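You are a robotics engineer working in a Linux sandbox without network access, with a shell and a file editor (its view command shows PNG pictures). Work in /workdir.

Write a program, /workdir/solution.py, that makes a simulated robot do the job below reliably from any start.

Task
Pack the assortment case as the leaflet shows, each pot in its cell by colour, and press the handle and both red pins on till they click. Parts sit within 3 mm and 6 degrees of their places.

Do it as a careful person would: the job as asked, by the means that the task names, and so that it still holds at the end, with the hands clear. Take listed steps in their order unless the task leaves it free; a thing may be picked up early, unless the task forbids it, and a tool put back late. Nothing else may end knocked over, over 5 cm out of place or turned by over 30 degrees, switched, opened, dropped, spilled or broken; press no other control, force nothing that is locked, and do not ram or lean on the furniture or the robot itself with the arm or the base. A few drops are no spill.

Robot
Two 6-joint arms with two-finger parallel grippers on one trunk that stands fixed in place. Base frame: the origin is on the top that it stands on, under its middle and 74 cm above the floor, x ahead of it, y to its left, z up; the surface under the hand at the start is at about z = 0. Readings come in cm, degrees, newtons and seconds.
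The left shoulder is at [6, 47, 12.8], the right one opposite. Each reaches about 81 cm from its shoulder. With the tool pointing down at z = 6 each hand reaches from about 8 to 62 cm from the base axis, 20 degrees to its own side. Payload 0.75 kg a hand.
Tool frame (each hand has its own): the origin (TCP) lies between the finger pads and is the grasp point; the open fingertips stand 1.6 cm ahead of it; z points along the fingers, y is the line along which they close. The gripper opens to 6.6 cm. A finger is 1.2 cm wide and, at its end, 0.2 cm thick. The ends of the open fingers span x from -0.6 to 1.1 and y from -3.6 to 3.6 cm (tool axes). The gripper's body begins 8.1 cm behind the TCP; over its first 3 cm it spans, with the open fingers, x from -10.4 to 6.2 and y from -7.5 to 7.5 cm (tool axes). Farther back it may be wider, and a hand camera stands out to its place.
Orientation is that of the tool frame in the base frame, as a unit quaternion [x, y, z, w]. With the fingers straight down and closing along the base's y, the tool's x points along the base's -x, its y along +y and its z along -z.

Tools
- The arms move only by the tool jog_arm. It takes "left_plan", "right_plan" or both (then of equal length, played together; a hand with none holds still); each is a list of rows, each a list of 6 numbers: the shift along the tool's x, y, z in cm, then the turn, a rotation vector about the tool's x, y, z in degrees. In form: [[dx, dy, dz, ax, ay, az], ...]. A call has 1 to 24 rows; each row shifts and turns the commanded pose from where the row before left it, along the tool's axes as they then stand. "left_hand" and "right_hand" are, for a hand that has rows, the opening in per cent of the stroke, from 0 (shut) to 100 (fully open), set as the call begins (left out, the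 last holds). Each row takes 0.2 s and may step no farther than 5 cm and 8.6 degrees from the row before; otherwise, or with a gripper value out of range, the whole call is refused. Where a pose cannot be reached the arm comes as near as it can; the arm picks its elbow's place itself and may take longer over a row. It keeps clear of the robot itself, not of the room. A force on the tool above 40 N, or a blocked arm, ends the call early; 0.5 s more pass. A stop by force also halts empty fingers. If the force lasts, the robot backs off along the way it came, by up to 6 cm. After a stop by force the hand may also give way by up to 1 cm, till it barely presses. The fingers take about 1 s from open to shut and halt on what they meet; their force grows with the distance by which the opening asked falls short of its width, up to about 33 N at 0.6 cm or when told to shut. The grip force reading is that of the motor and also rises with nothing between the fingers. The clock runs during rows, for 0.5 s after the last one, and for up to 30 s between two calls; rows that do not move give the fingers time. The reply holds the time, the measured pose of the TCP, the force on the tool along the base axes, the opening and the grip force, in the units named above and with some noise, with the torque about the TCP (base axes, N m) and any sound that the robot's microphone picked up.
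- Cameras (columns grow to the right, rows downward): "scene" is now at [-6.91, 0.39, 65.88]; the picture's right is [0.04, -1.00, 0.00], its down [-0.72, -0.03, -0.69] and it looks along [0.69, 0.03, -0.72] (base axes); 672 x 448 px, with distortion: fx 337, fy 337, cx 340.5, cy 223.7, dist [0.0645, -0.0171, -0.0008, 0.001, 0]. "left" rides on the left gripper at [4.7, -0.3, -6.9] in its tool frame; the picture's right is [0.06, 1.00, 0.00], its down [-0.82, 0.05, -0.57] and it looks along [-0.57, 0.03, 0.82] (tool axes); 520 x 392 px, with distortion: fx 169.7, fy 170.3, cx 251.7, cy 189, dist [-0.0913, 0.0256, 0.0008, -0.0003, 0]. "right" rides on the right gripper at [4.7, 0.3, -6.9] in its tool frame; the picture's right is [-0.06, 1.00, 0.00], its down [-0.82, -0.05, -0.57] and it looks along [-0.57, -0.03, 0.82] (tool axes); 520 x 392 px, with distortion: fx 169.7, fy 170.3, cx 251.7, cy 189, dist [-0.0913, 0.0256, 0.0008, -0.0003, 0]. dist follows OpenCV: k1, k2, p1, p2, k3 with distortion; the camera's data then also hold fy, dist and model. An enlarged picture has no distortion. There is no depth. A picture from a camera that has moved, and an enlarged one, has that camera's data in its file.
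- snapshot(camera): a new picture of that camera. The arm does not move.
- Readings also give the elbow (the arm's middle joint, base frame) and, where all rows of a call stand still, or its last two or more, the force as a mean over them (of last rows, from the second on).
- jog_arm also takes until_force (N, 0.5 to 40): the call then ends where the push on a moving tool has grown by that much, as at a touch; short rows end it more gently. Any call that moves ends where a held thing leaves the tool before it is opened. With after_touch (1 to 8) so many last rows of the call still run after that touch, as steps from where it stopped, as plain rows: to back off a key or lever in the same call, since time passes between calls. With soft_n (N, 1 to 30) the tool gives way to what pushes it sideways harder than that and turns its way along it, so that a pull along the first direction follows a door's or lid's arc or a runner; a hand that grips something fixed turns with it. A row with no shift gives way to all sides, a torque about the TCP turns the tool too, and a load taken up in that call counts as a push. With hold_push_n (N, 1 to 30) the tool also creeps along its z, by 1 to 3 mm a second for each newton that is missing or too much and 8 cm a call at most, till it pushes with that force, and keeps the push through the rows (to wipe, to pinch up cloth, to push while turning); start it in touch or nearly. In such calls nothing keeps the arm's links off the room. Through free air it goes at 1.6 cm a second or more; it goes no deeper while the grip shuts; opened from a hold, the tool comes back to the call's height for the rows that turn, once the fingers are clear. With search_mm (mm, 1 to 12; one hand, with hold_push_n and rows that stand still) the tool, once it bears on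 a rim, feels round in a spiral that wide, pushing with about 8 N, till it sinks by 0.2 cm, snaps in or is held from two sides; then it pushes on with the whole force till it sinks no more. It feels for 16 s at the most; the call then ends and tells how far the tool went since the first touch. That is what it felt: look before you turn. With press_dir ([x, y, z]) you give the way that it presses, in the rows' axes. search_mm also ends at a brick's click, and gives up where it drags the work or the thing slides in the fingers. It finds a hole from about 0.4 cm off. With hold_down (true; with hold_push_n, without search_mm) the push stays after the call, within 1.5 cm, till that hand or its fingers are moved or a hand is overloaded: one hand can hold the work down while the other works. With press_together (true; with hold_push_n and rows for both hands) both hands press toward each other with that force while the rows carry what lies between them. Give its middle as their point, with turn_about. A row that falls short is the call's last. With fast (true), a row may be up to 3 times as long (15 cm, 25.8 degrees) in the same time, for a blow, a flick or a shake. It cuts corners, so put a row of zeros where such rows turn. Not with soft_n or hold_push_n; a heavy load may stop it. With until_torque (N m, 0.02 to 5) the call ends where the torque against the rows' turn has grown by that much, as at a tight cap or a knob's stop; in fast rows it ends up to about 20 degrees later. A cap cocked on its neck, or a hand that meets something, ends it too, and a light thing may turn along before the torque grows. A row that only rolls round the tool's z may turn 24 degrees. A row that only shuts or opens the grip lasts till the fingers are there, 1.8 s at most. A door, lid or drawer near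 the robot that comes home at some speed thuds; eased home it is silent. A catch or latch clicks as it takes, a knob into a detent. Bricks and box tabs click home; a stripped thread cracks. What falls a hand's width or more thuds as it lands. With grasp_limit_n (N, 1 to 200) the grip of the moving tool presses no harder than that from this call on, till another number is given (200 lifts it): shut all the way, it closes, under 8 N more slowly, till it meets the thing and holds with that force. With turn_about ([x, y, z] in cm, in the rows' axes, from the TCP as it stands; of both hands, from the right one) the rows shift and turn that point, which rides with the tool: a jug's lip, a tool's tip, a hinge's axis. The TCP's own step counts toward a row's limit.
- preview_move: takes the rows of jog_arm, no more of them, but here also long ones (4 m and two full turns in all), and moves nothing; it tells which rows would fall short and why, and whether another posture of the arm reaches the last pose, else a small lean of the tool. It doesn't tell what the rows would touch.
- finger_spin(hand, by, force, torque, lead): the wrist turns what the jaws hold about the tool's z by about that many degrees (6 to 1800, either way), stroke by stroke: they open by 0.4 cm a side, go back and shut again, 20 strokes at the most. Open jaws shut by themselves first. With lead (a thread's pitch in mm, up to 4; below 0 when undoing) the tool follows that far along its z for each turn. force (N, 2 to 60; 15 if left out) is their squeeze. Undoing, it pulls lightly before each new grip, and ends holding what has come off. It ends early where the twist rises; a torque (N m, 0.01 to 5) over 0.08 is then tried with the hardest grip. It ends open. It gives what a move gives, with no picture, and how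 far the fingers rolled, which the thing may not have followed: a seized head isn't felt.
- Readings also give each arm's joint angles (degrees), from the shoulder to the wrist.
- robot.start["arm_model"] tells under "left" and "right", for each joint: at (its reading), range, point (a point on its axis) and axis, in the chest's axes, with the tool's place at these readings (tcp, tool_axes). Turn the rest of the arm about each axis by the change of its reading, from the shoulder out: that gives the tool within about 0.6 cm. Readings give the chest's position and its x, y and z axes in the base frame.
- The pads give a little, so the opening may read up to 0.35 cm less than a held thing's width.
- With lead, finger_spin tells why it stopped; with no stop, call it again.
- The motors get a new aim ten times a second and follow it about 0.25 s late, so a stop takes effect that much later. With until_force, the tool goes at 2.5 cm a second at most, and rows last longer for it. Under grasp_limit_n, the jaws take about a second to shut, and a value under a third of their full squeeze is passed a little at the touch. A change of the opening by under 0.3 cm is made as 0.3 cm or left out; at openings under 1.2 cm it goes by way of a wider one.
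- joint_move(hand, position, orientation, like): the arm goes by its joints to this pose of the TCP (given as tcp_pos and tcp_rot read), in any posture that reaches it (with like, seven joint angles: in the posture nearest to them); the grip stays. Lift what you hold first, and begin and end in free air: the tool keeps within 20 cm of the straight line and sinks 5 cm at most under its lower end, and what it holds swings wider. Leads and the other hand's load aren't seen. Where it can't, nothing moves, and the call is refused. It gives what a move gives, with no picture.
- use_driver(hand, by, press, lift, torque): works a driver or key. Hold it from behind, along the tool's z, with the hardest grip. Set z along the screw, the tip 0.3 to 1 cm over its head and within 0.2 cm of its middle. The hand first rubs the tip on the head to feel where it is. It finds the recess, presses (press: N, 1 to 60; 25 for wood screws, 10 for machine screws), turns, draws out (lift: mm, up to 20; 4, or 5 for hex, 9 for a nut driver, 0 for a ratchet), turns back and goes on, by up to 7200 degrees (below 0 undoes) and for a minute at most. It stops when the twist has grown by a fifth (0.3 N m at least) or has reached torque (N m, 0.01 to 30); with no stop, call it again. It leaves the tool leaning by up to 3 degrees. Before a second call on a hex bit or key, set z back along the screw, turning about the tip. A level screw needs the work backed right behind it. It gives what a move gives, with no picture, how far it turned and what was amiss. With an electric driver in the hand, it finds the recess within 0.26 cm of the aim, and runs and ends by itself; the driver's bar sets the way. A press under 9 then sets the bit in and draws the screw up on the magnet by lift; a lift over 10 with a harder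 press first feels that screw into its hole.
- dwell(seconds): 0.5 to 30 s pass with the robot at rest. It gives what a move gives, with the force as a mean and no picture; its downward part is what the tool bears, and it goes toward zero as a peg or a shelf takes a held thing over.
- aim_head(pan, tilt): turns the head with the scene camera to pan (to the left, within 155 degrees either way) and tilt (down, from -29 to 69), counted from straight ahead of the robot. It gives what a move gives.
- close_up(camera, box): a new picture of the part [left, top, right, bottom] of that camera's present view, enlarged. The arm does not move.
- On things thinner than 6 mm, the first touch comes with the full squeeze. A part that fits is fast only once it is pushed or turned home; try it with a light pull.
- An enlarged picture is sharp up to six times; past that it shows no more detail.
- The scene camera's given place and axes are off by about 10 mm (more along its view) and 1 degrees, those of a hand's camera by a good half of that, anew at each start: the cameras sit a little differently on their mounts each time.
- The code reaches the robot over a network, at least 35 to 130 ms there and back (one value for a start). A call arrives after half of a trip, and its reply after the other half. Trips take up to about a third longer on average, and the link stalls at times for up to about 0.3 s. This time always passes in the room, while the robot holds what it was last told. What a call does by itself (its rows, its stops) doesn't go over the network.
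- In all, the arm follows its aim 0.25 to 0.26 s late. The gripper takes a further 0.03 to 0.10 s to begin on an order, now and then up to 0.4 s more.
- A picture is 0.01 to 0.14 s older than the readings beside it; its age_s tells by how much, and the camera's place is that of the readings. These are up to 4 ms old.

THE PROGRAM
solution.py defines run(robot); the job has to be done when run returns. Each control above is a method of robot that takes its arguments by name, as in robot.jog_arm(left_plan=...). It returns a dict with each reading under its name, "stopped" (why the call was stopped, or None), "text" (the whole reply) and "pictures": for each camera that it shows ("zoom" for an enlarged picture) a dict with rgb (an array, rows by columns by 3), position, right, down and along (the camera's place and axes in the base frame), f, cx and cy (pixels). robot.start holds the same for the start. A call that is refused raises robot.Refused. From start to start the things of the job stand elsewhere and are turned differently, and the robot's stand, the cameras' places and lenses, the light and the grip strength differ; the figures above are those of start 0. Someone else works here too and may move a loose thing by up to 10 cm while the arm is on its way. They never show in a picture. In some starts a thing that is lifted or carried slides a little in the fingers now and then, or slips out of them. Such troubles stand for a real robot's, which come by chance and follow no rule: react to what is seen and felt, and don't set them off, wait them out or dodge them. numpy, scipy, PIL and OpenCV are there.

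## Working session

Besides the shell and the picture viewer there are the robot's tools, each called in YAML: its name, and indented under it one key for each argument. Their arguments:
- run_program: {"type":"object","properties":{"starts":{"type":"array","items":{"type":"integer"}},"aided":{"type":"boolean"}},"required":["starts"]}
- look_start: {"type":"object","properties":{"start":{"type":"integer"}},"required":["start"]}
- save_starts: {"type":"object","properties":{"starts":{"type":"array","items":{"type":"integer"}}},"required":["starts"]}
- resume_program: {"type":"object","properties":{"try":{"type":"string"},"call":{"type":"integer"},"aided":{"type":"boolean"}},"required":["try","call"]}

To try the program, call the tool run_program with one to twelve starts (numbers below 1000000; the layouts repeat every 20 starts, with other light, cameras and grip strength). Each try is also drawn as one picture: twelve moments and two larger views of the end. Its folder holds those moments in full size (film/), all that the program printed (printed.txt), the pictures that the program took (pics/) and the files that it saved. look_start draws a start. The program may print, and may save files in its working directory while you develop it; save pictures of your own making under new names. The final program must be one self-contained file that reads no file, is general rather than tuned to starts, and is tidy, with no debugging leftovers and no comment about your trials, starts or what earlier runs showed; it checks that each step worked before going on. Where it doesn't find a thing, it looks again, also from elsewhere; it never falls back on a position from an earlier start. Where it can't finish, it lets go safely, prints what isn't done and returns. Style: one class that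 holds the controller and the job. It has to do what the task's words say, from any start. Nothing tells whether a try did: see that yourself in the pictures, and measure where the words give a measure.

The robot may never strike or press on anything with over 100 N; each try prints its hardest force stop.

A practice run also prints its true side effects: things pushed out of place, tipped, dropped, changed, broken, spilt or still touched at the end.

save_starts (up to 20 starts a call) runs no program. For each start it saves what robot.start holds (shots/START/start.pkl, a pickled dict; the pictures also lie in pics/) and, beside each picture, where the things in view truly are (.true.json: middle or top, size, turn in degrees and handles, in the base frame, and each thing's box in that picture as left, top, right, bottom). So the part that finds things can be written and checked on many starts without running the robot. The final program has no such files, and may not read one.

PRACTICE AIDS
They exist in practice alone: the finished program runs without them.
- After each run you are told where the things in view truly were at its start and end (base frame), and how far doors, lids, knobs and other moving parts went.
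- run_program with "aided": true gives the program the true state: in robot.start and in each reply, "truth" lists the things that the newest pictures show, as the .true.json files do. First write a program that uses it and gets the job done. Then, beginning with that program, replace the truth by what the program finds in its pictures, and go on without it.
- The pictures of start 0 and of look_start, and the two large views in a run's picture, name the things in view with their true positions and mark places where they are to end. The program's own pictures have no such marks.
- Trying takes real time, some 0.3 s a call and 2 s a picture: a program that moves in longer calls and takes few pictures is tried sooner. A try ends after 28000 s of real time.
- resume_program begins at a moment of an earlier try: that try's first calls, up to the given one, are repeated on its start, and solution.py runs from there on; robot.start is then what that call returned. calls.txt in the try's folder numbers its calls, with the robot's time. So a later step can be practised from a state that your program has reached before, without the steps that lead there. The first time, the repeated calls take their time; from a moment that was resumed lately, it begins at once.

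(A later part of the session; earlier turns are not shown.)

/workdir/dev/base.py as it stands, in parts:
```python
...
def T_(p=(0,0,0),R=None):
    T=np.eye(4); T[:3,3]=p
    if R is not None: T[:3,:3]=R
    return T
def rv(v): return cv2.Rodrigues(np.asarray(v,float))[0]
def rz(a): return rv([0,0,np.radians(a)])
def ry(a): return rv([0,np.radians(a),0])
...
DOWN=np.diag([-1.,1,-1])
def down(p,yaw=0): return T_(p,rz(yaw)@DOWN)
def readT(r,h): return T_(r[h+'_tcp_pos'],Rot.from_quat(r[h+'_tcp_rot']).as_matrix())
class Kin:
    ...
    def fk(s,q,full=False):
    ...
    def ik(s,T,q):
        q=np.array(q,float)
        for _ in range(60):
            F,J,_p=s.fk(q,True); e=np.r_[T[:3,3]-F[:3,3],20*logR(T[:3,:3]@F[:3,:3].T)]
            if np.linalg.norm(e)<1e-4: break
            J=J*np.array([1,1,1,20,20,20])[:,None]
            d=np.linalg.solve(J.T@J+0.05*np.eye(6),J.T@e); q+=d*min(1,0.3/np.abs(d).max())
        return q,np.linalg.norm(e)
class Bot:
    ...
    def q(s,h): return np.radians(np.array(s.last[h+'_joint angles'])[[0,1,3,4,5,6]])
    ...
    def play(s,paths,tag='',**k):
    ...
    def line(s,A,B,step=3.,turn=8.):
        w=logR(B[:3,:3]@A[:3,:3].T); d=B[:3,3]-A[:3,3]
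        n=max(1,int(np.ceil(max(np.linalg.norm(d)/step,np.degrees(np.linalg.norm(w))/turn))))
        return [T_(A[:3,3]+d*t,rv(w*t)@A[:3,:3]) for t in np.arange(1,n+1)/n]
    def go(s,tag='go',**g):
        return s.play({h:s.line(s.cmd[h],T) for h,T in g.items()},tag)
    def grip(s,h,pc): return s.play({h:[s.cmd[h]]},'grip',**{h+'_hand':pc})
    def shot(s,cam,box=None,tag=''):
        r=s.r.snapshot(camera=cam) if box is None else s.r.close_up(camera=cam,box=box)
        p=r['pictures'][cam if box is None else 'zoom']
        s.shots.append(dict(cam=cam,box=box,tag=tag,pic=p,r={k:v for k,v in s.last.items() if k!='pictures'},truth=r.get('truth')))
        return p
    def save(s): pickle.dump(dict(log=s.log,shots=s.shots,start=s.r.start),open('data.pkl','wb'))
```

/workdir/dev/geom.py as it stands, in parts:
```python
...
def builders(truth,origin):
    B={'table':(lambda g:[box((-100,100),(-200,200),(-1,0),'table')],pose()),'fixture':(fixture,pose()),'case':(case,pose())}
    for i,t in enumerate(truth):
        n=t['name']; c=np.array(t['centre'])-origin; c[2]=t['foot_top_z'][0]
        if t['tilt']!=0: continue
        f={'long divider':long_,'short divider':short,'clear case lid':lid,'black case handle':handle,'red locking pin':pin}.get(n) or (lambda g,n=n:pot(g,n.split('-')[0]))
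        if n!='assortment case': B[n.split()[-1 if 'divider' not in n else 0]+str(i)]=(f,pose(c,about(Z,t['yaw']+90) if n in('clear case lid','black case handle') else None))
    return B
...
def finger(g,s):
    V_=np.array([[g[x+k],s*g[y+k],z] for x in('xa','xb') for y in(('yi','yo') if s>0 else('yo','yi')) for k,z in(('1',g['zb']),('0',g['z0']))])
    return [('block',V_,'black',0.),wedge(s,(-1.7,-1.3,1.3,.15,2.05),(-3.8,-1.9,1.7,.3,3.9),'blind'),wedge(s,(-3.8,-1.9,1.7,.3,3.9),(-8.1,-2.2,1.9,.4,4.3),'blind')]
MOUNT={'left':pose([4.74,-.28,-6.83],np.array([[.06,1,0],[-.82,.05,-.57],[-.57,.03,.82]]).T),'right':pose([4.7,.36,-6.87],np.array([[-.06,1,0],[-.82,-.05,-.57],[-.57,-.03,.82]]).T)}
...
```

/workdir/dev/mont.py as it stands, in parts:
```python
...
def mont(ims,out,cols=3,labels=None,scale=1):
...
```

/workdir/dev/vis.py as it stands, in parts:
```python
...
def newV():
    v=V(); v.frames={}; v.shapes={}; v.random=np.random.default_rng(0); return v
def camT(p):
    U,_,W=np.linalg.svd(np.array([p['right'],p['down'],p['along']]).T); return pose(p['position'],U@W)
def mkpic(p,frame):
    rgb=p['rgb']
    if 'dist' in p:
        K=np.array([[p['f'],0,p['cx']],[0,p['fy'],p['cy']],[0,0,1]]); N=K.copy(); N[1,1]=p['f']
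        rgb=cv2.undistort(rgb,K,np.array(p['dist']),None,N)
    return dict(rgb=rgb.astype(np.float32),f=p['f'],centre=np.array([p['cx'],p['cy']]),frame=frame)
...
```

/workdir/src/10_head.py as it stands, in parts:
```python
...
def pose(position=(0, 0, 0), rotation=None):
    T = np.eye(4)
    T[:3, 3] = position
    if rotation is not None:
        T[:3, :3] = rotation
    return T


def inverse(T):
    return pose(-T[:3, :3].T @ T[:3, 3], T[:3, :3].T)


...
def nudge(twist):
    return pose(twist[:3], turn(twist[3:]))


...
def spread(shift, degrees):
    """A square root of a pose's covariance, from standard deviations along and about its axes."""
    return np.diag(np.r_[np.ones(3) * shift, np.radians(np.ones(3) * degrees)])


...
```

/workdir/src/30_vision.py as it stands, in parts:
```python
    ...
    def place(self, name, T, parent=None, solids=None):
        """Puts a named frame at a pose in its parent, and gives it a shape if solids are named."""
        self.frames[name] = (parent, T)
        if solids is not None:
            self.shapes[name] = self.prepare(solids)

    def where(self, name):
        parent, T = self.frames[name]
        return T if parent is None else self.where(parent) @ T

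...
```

```bash
cd /workdir/dev; cat > t4.py <<'E'
import sys,glob; sys.path.insert(0,'/workdir/dev')
from base import *
np.set_printoptions(suppress=True,precision=2,linewidth=200)
d=pickle.load(open(glob.glob('/workdir/runs/005*/data.pkl')[0],'rb'))
im=np.full((900,1500,3),255,np.uint8)
for hi,h in enumerate(('left','right')):
    k=Kin(d['start'],h); D={}
    for L in d['log'][2:]:
        r=L['r']; q=np.radians(np.array(r[h+'_joint angles'])[k.k]); T=readT(r,h)
        qc,_=k.ik(L['cmd'][h],q); qr,_=k.ik(T,q); J=k.fk(q,True)[1]
        tau=J[:3].T@np.array(r.get(h+'_mean force',r[h+'_force']))/100+J[3:].T@r[h+'_moment']
        D.setdefault(L['tag'],[]).append(np.r_[np.degrees(qc),np.degrees(qr),tau,T[:3,3]-L['cmd'][h][:3,3]])
    D={a:np.array(b) for a,b in D.items()}
    print(h,'jm lag',D['jm'][0,:6]-D['jm'][0,6:12])
    for t in('plain','d1','d2','d3'): print(t,'lag mean',(D[t][:,:6]-D[t][:,6:12]).mean(0),'sd',(D[t][:,:6]-D[t][:,6:12]).std(0),'pos',D[t][:,18:].mean(0),D[t][:,18:].std(0))
    R=D['ramp']; A=np.vstack([R,D['plain'],D['away']])
    for j in range(6):
        lag=A[:,j]-A[:,6+j]; c=np.polyfit(lag,A[:,12+j],1); print(' j',j,'Nm/deg',c,'res',np.std(A[:,12+j]-np.polyval(c,lag)).round(2))
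        x0,y0=125+250*j,225+450*hi
        pts=np.c_[x0+(R[:,j]-R[0,j])*55,y0-(R[:,j]-R[:,6+j])*150].astype(np.int32)
        cv2.polylines(im,[pts],False,(200,0,0),1)
        for p in pts: cv2.circle(im,tuple(int(a) for a in p),2,(0,0,0),-1)
        for y in(-1,-.5,0,.5,1): cv2.line(im,(x0-120,int(y0-y*150)),(x0+120,int(y0-y*150)),(180,180,180),1)
cv2.imwrite('/tmp/a.png',im)
E
python3 t4.py
```

```text
left jm lag [-0.25 -1.52 -0.08  0.08  0.05  0.07]
plain lag mean [-0.04 -0.93 -0.51  0.07  0.02 -0.02] sd [0.2  0.42 0.37 0.2  0.2  0.24] pos [-0.15  0.18 -0.9 ] [0.16 0.17 0.35]
d1 lag mean [ 0.1  -1.02 -0.54  0.04 -0.05  0.13] sd [0.11 0.28 0.21 0.07 0.1  0.15] pos [-0.11  0.26 -0.97] [0.08 0.08 0.22]
d2 lag mean [ 0.23 -0.81 -0.45  0.03 -0.26  0.35] sd [0.08 0.2  0.21 0.06 0.19 0.1 ] pos [-0.05  0.34 -0.79] [0.06 0.06 0.19]
d3 lag mean [ 0.36 -0.82 -0.09  0.02 -0.56  0.45] sd [0.09 0.08 0.15 0.1  0.19 0.07] pos [ 0.06  0.34 -0.61] [0.05 0.05 0.08]
 j 0 Nm/deg [-0.39  0.03] res 0.15
 j 1 Nm/deg [-0.13  0.05] res 0.53
 j 2 Nm/deg [-3.28 -1.62] res 0.92
 j 3 Nm/deg [-0.43  0.01] res 0.11
 j 4 Nm/deg [-1.51 -0.21] res 0.96
 j 5 Nm/deg [-0.14  0.01] res 0.04
right jm lag [ 0.2  -0.41 -0.01 -0.18 -0.29  0.48]
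plain lag mean [ 0.02 -1.06 -0.53  0.   -0.06 -0.  ] sd [0.24 0.45 0.3  0.13 0.22 0.34] pos [-0.15 -0.22 -1.03] [0.15 0.17 0.35]
d1 lag mean [-0.02 -1.02 -0.49 -0.03 -0.05  0.01] sd [0.09 0.21 0.17 0.09 0.15 0.16] pos [-0.17 -0.17 -0.98] [0.05 0.07 0.19]
d2 lag mean [-0.28 -0.6  -0.82  0.07  0.04 -0.36] sd [0.11 0.32 0.25 0.06 0.21 0.17] pos [-0.36 -0.19 -0.85] [0.09 0.04 0.17]
d3 lag mean [-0.49 -0.41 -1.03  0.12 -0.09 -0.47] sd [0.05 0.1  0.13 0.09 0.23 0.1 ] pos [-0.55 -0.23 -0.81] [0.05 0.08 0.07]
 j 0 Nm/deg [-0.33 -0.01] res 0.14
 j 1 Nm/deg [-0.29 -0.09] res 0.49
 j 2 Nm/deg [-2.78 -1.59] res 1.06
 j 3 Nm/deg [-0.36 -0.  ] res 0.11
 j 4 Nm/deg [-1.46 -0.14] res 0.87
 j 5 Nm/deg [-0.15 -0.  ] res 0.04
```

View /tmp/a.png

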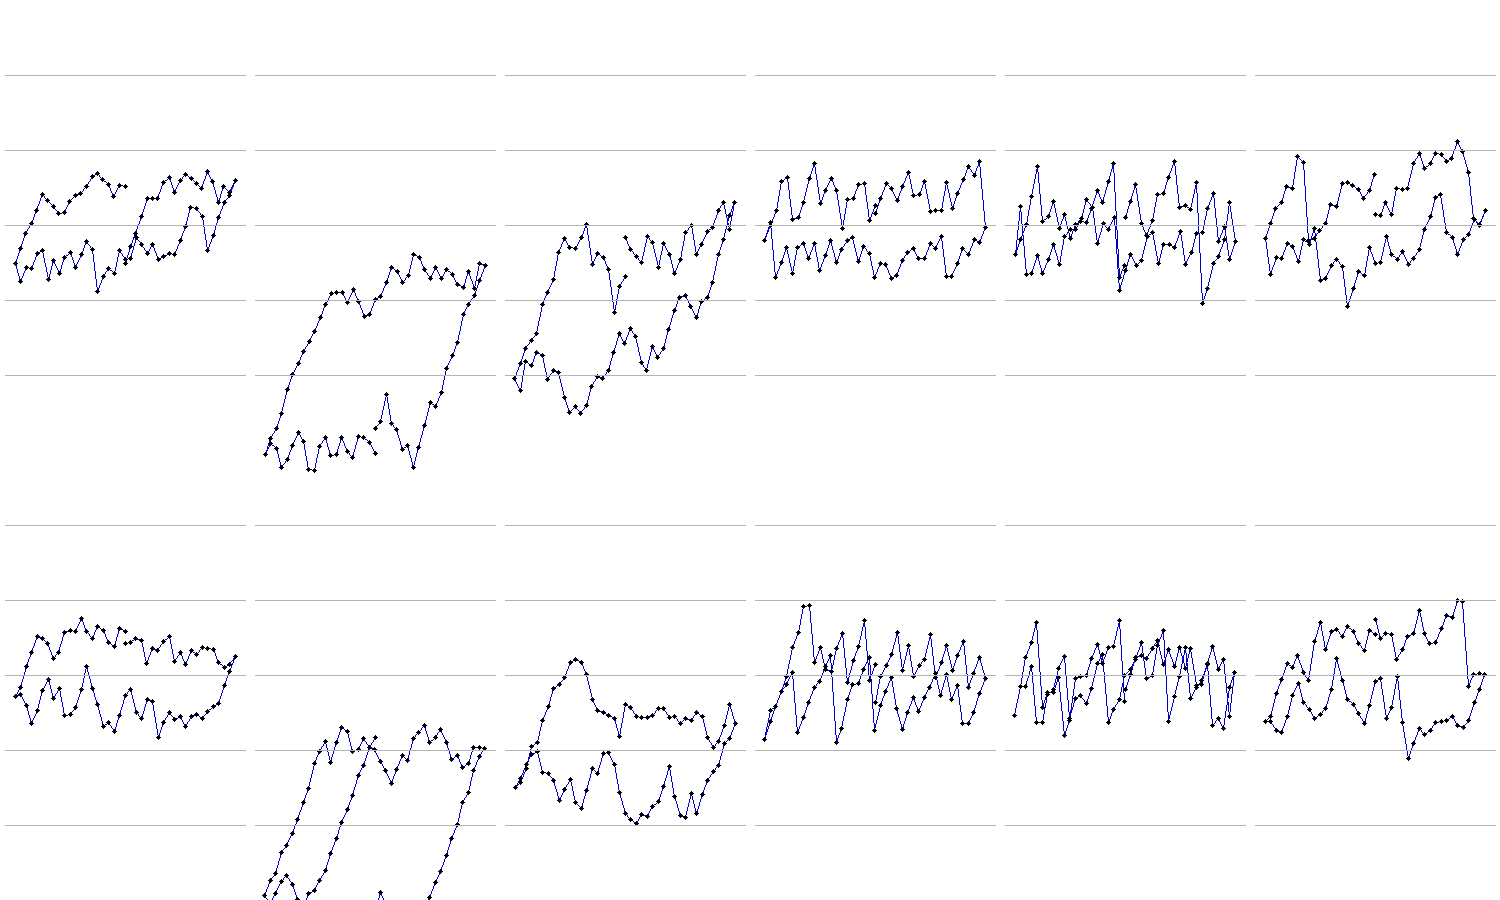

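```bash
cd /workdir; cat > solution.py <<'E'
import sys; sys.path.insert(0,'/workdir/dev')
from base import *
def run(robot):
    b=Bot(robot); rng=np.random.default_rng(0)
    park={'left':down([18,36,22]),'right':down([18,-36,22])}
    b.go(**park)
    for x in ([230,170,350,260],[310,170,430,260],[400,170,520,260],[280,30,450,170]): b.shot('scene',x,'kit')
    def still(h): b.play({h:[b.cmd[h]]*2},'still')
    for h,s in(('left',1),('right',-1)):
        for i in range(18):
            p=[rng.uniform(22,41),3+s*rng.uniform(-6,33),rng.uniform(12,17)]
            T=down(p,rng.uniform(-100,100))
            if i>=11:
                p=[rng.uniform(22,32),3+s*rng.uniform(5,25),rng.uniform(18,20)]
                a=rng.uniform(0,6.3); T=T_(p,rv(np.radians(rng.uniform(25,45))*np.array([np.cos(a),np.sin(a),0]))@rz(rng.uniform(-60,60))@DOWN)
            b.go(**{h:T}); still(h); b.shot(h,None,'rand')
        T=down([32,3+s*5,13]); b.go(**{h:T}); q0=b.kin[h].ik(T,b.q(h))[0]
        for rep,sg in enumerate(([1,1,1,1,1,1],[-1,-1,-1,-1,-1,-1],[1,-1,1,-1,1,-1],[-1,1,-1,1,-1,1],[1,1,-1,-1,-1,1],[-1,-1,1,1,1,-1])):
            b.play({h:[b.kin[h].fk(q0-np.radians(3)*np.array(sg)*t) for t in(.5,1,1,1,.8,.6,.4,.2,0,0,0)]},'back'); b.shot(h,None,'back')
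        if h=='left':
            for yaw,tilt,gp in((0,0,100),(0,0,10),(60,0,100),(-60,0,100),(0,25,50),(90,25,100),(-45,25,100)):
                T=T_([33,6,22],ry(tilt)@rz(yaw)@DOWN); b.go(left=T); b.grip(h,gp); still(h); b.shot(h,None,'fing'); 
                c=robot.start['pictures']['scene']; d=np.array(b.last['left_tcp_pos'])-2*T[:3,2]-c['position']
                u=c['cx']+c['f']*(d@c['right'])/(d@c['along']); v=c['cy']+c['f']*(d@c['down'])/(d@c['along'])
                b.shot('scene',[int(u-45),int(v-30),int(u+45),int(v+30)],'fing')
        b.go(**{h:park[h]})
    b.save()
E
```

```text
(no output)
```

run_program:
  starts: [3]

```text
start 3: the program ran to its end; ended at 218 s after 176 calls; force stops 0; side effects: none; picture: runs/006_start3/film.png
truly, at the start (base frame, cm): long divider middle [47.0, 28.5, 2.3], turned -90.0 degrees; short divider middle [37.0, 31.5, 2.3], turned 0.0 degrees; short divider middle [37.0, 27.5, 2.3], turned 0.0 degrees; short divider middle [37.0, 23.5, 2.3], turned 0.0 degrees; blue-lidded pot middle [39.0, -21.5, 3.6], turned -90.0 degrees; yellow-lidded pot middle [32.6, -15.3, 3.6], turned -90.0 degrees; green-lidded pot middle [45.4, -21.5, 3.6], turned -90.0 degrees; red-lidded pot middle [29.1, -32.8, 3.4], turned 160.0 degrees; red-lidded pot middle [44.9, -32.4, 3.4], turned 98.0 degrees; blue-lidded pot middle [38.4, -32.9, 3.4], turned 92.0 degrees; yellow-lidded pot middle [32.6, -21.5, 3.6], turned -90.0 degrees; green-lidded pot middle [39.0, -15.3, 3.6], turned -90.0 degrees; clear case lid middle [44.0, 3.0, 3.2], turned -90.0 degrees; black case handle middle [22.3, 21.7, 1.4], turned 127.0 degrees; red locking pin middle [26.5, -18.7, 4.4], turned -90.0 degrees; red locking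 pin middle [26.5, -24.3, 4.4], turned -90.0 degrees
truly, at the end (base frame, cm): long divider middle [47.0, 28.5, 2.3], turned -90.0 degrees; short divider middle [37.0, 31.5, 2.3], turned 0.0 degrees; short divider middle [37.0, 27.5, 2.3], turned 0.0 degrees; short divider middle [37.0, 23.5, 2.3], turned 0.0 degrees; blue-lidded pot middle [39.0, -21.5, 3.6], turned -90.0 degrees; yellow-lidded pot middle [32.6, -15.3, 3.6], turned -90.0 degrees; green-lidded pot middle [45.4, -21.5, 3.6], turned -90.0 degrees; red-lidded pot middle [29.1, -32.8, 3.4], turned 160.0 degrees; red-lidded pot middle [44.9, -32.4, 3.4], turned 98.0 degrees; blue-lidded pot middle [38.4, -32.9, 3.4], turned 92.0 degrees; yellow-lidded pot middle [32.6, -21.5, 3.6], turned -90.0 degrees; green-lidded pot middle [39.0, -15.3, 3.6], turned -90.0 degrees; clear case lid middle [44.0, 3.0, 3.2], turned -90.0 degrees; black case handle middle [22.3, 21.7, 1.4], turned 127.0 degrees; red locking pin middle [26.5, -18.7, 4.4], turned -90.0 degrees; red locking pin middle [26.5, -24.3, 4.4], turned -90.0 degrees
```

```bash
cd /workdir/dev; cat > t5.py <<'E'
from geom import *
truth=json.load(open('/workdir/shots/3/pics/000_scene.true.json'))['things']
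O=np.array([31.2,3,0]); v=newV(); B=builders(truth,O); g=dict(G)
for n,(f,T) in B.items(): v.place(n,T,None,f(g))
names=[n for n in B if n!='table' and 'lid' not in n]
D=pickle.load(open(glob.glob('/workdir/runs/006*/data.pkl')[0],'rb')); d=D['shots']
for n,s in(('fa',-1),('fb',1)): v.place(n,pose([0,0,-50]),None,finger(F,s))
def setf(f,w):
    for n,s in(('fa',-1),('fb',1)): v.frames[n]=(f,pose([0,s*w/2,0])) if f else (None,pose([0,0,-50]))
v.place('scene',pose(-O)@camT(d[0]['pic'])); T=v.where('scene')
q=v.fit([mkpic(s['pic'],'scene') for s in d[:3]],names,{'scene':spread(1.2,1.)},40); print(gap(T,v.where('scene')),q[1]['fixture'])
for h in HANDS:
    v.place(h,pose(-O)@readT(D['start'],h)); v.place(h+'c',MOUNT[h],h); setf(h,6.6)
    q=v.fit([mkpic(D['start']['pictures'][h],h+'c')],['fa','fb'],{h+'c':spread(.6,.5)},40); print(gap(MOUNT[h],v.frames[h+'c'][1]),q[1])
out=[]
for k,s in enumerate(d):
    h=s['cam']
    if h=='scene': continue
    Tr=camT(s['pic'])@inverse(MOUNT[h]); v.place(h,pose(-O)@Tr); setf(h,s['r'][h+'_grip_width']); pic=mkpic(s['pic'],h+'c')
    r,q=v.fit([pic],names,{h:spread(.8,3.5)},80); Tt=pose(O)@v.where(h)
    m=sum(b for a,b in q.values()); fr=m/max(1,sum(b/a for a,b in q.values() if a>0))
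    sd=np.sqrt(np.diag(r[h]@r[h].T))
    if s['tag']=='back' or fr<.6: print(k,s['tag'],h[0],'%.2f'%fr,m,Tt[:3,3]-Tr[:3,3],Rotation.from_matrix(Tt[:3,:3]@Tr[:3,:3].T).as_rotvec(degrees=True),(sd*[1,1,1,57,57,57]).round(2))
    out.append(dict(k=k,h=h,tag=s['tag'],Tr=Tr,Tt=Tt,root=r[h],fr=fr,r=s['r']))
pickle.dump(dict(out=out,frames=v.frames),open('/tmp/cal3.pkl','wb'))
mont([s['pic']['rgb'] for s in d if s['cam']=='scene' and s['tag']=='fing'][:6],'/tmp/a.png',3,scale=.8)
E
python3 t5.py
```

```text
[-0.27 -0.42 -1.29 -0.   -0.01 -0.  ] (np.float64(0.7818590704647677), 1043)
[ 0.41  0.78 -0.37  0.    0.    0.  ] {'fa': (np.float64(0.9166666666666666), 22), 'fb': (np.float64(0.6086956521739131), 14)}
[ 0.28 -0.39  0.46  0.01  0.   -0.  ] {'fa': (np.float64(0.8666666666666667), 26), 'fb': (np.float64(0.9310344827586207), 27)}
22 back l 0.77 561 [-0.47 -0.43  0.1 ] [-3.63  1.1   2.93] [0.02 0.01 0.01 0.03 0.09 0.02]
23 back l 0.79 512 [-0.49 -0.44  0.09] [-3.53  1.07  3.04] [0.02 0.01 0.01 0.03 0.08 0.02]
24 back l 0.80 539 [-0.48 -0.46  0.1 ] [-3.54  1.04  2.99] [0.02 0.01 0.01 0.03 0.08 0.02]
25 back l 0.77 525 [-0.5  -0.45  0.06] [-3.54  1.07  2.99] [0.02 0.01 0.01 0.03 0.09 0.02]
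26 back l 0.79 531 [-0.47 -0.45  0.08] [-3.54  1.08  2.97] [0.02 0.01 0.01 0.03 0.09 0.02]
27 back l 0.80 527 [-0.51 -0.45  0.08] [-3.56  1.06  2.99] [0.02 0.01 0.01 0.03 0.09 0.02]
60 back r 0.75 842 [ 0.34 -0.52 -0.22] [-2.42 -0.78  2.03] [0.01 0.01 0.01 0.02 0.06 0.01]
61 back r 0.76 782 [ 0.29 -0.53 -0.22] [-2.4  -0.77  2.09] [0.01 0.01 0.01 0.03 0.06 0.01]
62 back r 0.75 802 [ 0.29 -0.52 -0.2 ] [-2.42 -0.73  2.09] [0.01 0.01 0.01 0.02 0.06 0.01]
63 back r 0.76 780 [ 0.33 -0.5  -0.22] [-2.42 -0.79  2.04] [0.01 0.01 0.01 0.03 0.06 0.01]
64 back r 0.75 831 [ 0.31 -0.51 -0.23] [-2.4  -0.76  2.03] [0.01 0.01 0.01 0.02 0.06 0.01]
65 back r 0.78 799 [ 0.32 -0.54 -0.23] [-2.43 -0.81  2.08] [0.01 0.01 0.01 0.02 0.06 0.01]
```

View /tmp/a.png

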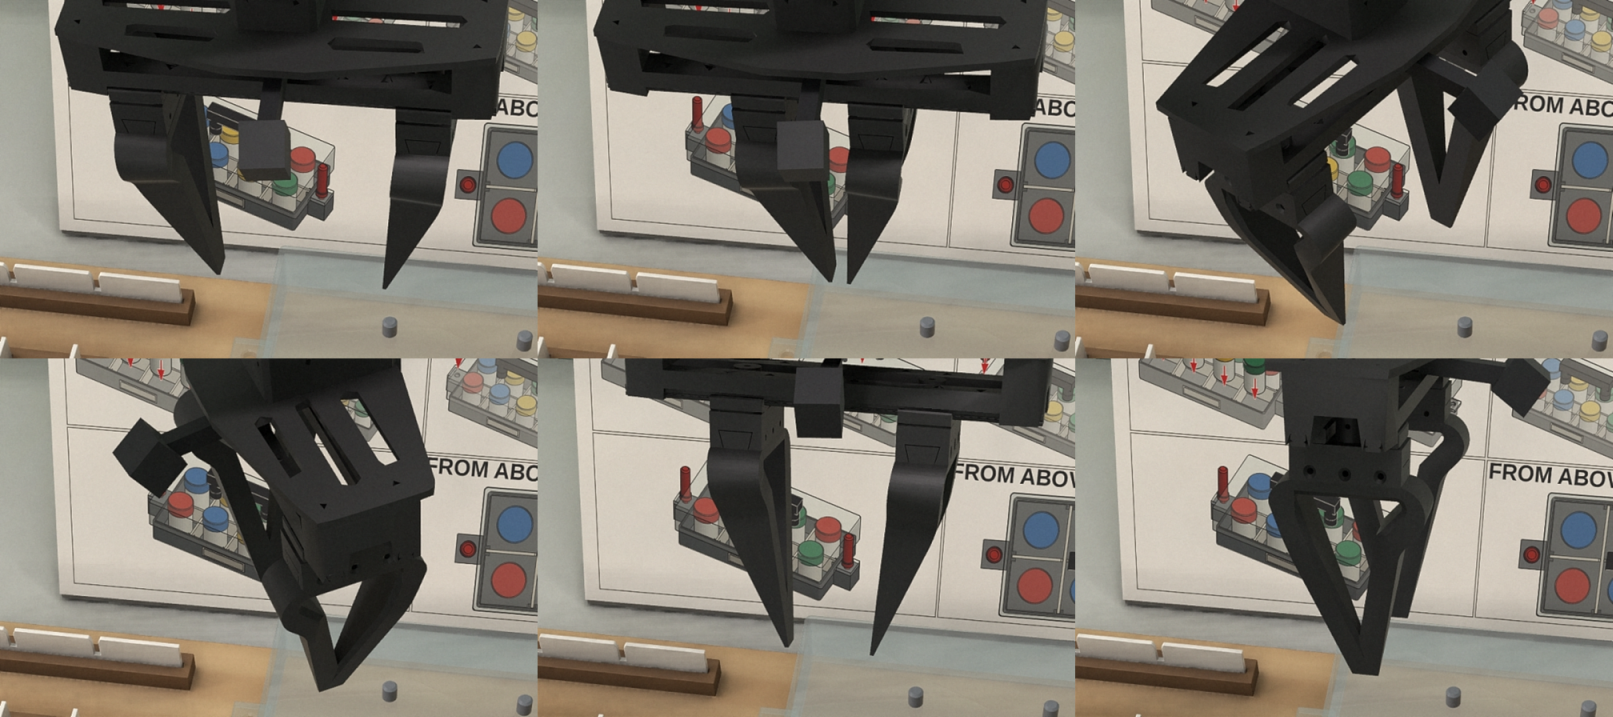

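```bash
cd /workdir/dev; cat > t6.py <<'E'
from geom import *
from base import Kin
from scipy.optimize import least_squares
D=pickle.load(open(glob.glob('/workdir/runs/006*/data.pkl')[0],'rb'))
out=pickle.load(open('/tmp/cal3.pkl','rb'))['out']
def grav(k,q):
    T,J,P=k.fk(q,True); A=J[3:].T
    pts=[(P[2],1.,2),(P[4],1.,4),(T[:3,3]-10*T[:3,2],1.,6)]
    return np.array([[ (np.cross(A[j],p-P[j])[2]*-1 if j<n else 0) for j in range(6)] for p,m,n in pts])/30
for h in HANDS:
    k=Kin(D['start'],h); S=[o for o in out if o['h']==h and o['fr']>.55]
    for o in S: o['q']=k.ik(o['Tr'],np.radians(np.array(o['r'][h+'_joint angles'])[k.k]))[0]; o['g']=grav(k,o['q'])
    def model(x,o,use):
        dq=x[:6].copy(); 
        if 'g' in use: dq+=x[6:12]*(np.array([1,1,1.])@o['g'])
        if 's' in use: dq+=x[24:30]*np.sin(o['q']-k.at)+x[30:36]*(np.cos(o['q']-k.at)-1)
        T=k.fk(o['q']+dq)
        if 'b' in use: T=nudge(x[12:18])@T
        if 'm' in use: T=T@nudge(x[18:24])
        return T
    for use in('','m','gm','gmb','gmbs'):
        def res(x): return np.r_[np.concatenate([np.linalg.solve(np.linalg.cholesky(o['root']@o['root'].T+np.diag([.02]*3+[.0005]*3)**2),gap(o['Tt'],model(x,o,use))) for o in S]),x/np.r_[[.05]*6,[.02]*6,[.5]*3,[.01]*3,[.3]*3,[.02]*3,[.02]*12]]
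        s=least_squares(res,np.zeros(36),loss='soft_l1'); E=np.array([gap(o['Tt'],model(s.x,o,use)) for o in S])
        print(h,use,len(S),'rms',np.sqrt((E**2).mean(0))*[1,1,1,57,57,57]); x=s.x
        print('     off',np.degrees(x[:6]),'g',np.degrees(x[6:12]),'b',x[12:18]*[1,1,1,57,57,57],'m',x[18:24]*[1,1,1,57,57,57], np.degrees(x[24:]) if 's' in use else '')
E
python3 t6.py
```

```text
left  31 rms [0.12 0.11 0.14 0.2  0.22 0.12]
     off [-0.66 -1.28  1.67  3.2  -2.48  1.62] g [0. 0. 0. 0. 0. 0.] b [0. 0. 0. 0. 0. 0.] m [0. 0. 0. 0. 0. 0.] 
left m 31 rms [0.11 0.1  0.11 0.21 0.2  0.1 ]
     off [-0.66 -1.01  1.13  3.17 -2.    1.43] g [ 0. -0.  0.  0. -0.  0.] b [ 0.  0. -0. -0. -0.  0.] m [ 0.13  0.07  0.13  0.23 -0.34 -0.21] 
left gm 31 rms [0.1  0.09 0.1  0.22 0.2  0.11]
     off [-0.68 -1.64  2.33  3.22 -2.1   1.4 ] g [ 0.    0.13 -0.52  1.27  0.63  0.  ] b [-0. -0. -0. -0.  0.  0.] m [ 0.09  0.04  0.16  0.15 -0.31 -0.2 ] 
left gmb 31 rms [0.06 0.06 0.05 0.13 0.14 0.09]
     off [-0.54 -0.59  0.15  2.86 -1.94  1.21] g [ 0.    0.02  0.03 -0.27 -0.35 -0.  ] b [-0.34  0.07  0.18 -0.04  0.49  0.42] m [ 0.07  0.04  0.08  0.1  -0.32 -0.18] 
left gmbs 31 rms [0.06 0.06 0.05 0.14 0.14 0.08]
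     off [-0.54 -0.19 -0.19  2.83 -1.95  1.19] g [ 0.   -0.09  0.21  0.11 -0.37 -0.  ] b [-0.35  0.06  0.19 -0.05  0.5   0.42] m [ 0.06  0.04  0.1   0.1  -0.31 -0.18] [-0.01  0.24  0.    0.06  0.01 -0.04  0.1   0.81 -0.07 -0.25 -0.05 -0.06]
right  24 rms [0.07 0.13 0.07 0.14 0.25 0.13]
     off [ 0.17  0.47 -0.29 -2.09  1.45 -2.05] g [0. 0. 0. 0. 0. 0.] b [0. 0. 0. 0. 0. 0.] m [0. 0. 0. 0. 0. 0.] 
right m 24 rms [0.1  0.13 0.07 0.14 0.2  0.13]
     off [ 0.2   0.39 -0.1  -2.15  1.46 -1.77] g [-0. -0.  0.  0.  0.  0.] b [ 0.  0. -0. -0.  0. -0.] m [-0.04  0.13 -0.03 -0.1   0.06 -0.24] 
right gm 24 rms [0.07 0.13 0.07 0.19 0.14 0.11]
     off [ 0.15  0.87  1.02 -2.12  1.45 -1.79] g [ 0.   -0.07 -0.64 -0.76 -0.74  0.  ] b [-0. -0. -0.  0.  0. -0.] m [ 0.01  0.09 -0.13 -0.14 -0.01 -0.25] 
right gmb 24 rms [0.03 0.08 0.04 0.1  0.08 0.1 ]
     off [ 0.24  0.14  0.15 -1.8   1.59 -1.42] g [ 0.   -0.   -0.01 -0.51 -0.2   0.  ] b [ 0.32 -0.08 -0.07 -0.23 -0.07  0.33] m [ 0.07  0.02  0.06 -0.27 -0.15 -0.21] 
right gmbs 24 rms [0.03 0.07 0.04 0.1  0.07 0.09]
     off [ 0.22 -0.38  0.23 -1.79  1.56 -1.45] g [-0.    0.24 -0.1   0.38  0.4   0.  ] b [ 0.3  -0.1   0.09 -0.16 -0.1   0.31] m [ 0.07  0.02  0.08 -0.26 -0.17 -0.21] [ 0.05 -0.75  0.17  0.23  0.32 -0.    0.26 -0.78 -0.09 -0.22  0.64  0.01]
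```

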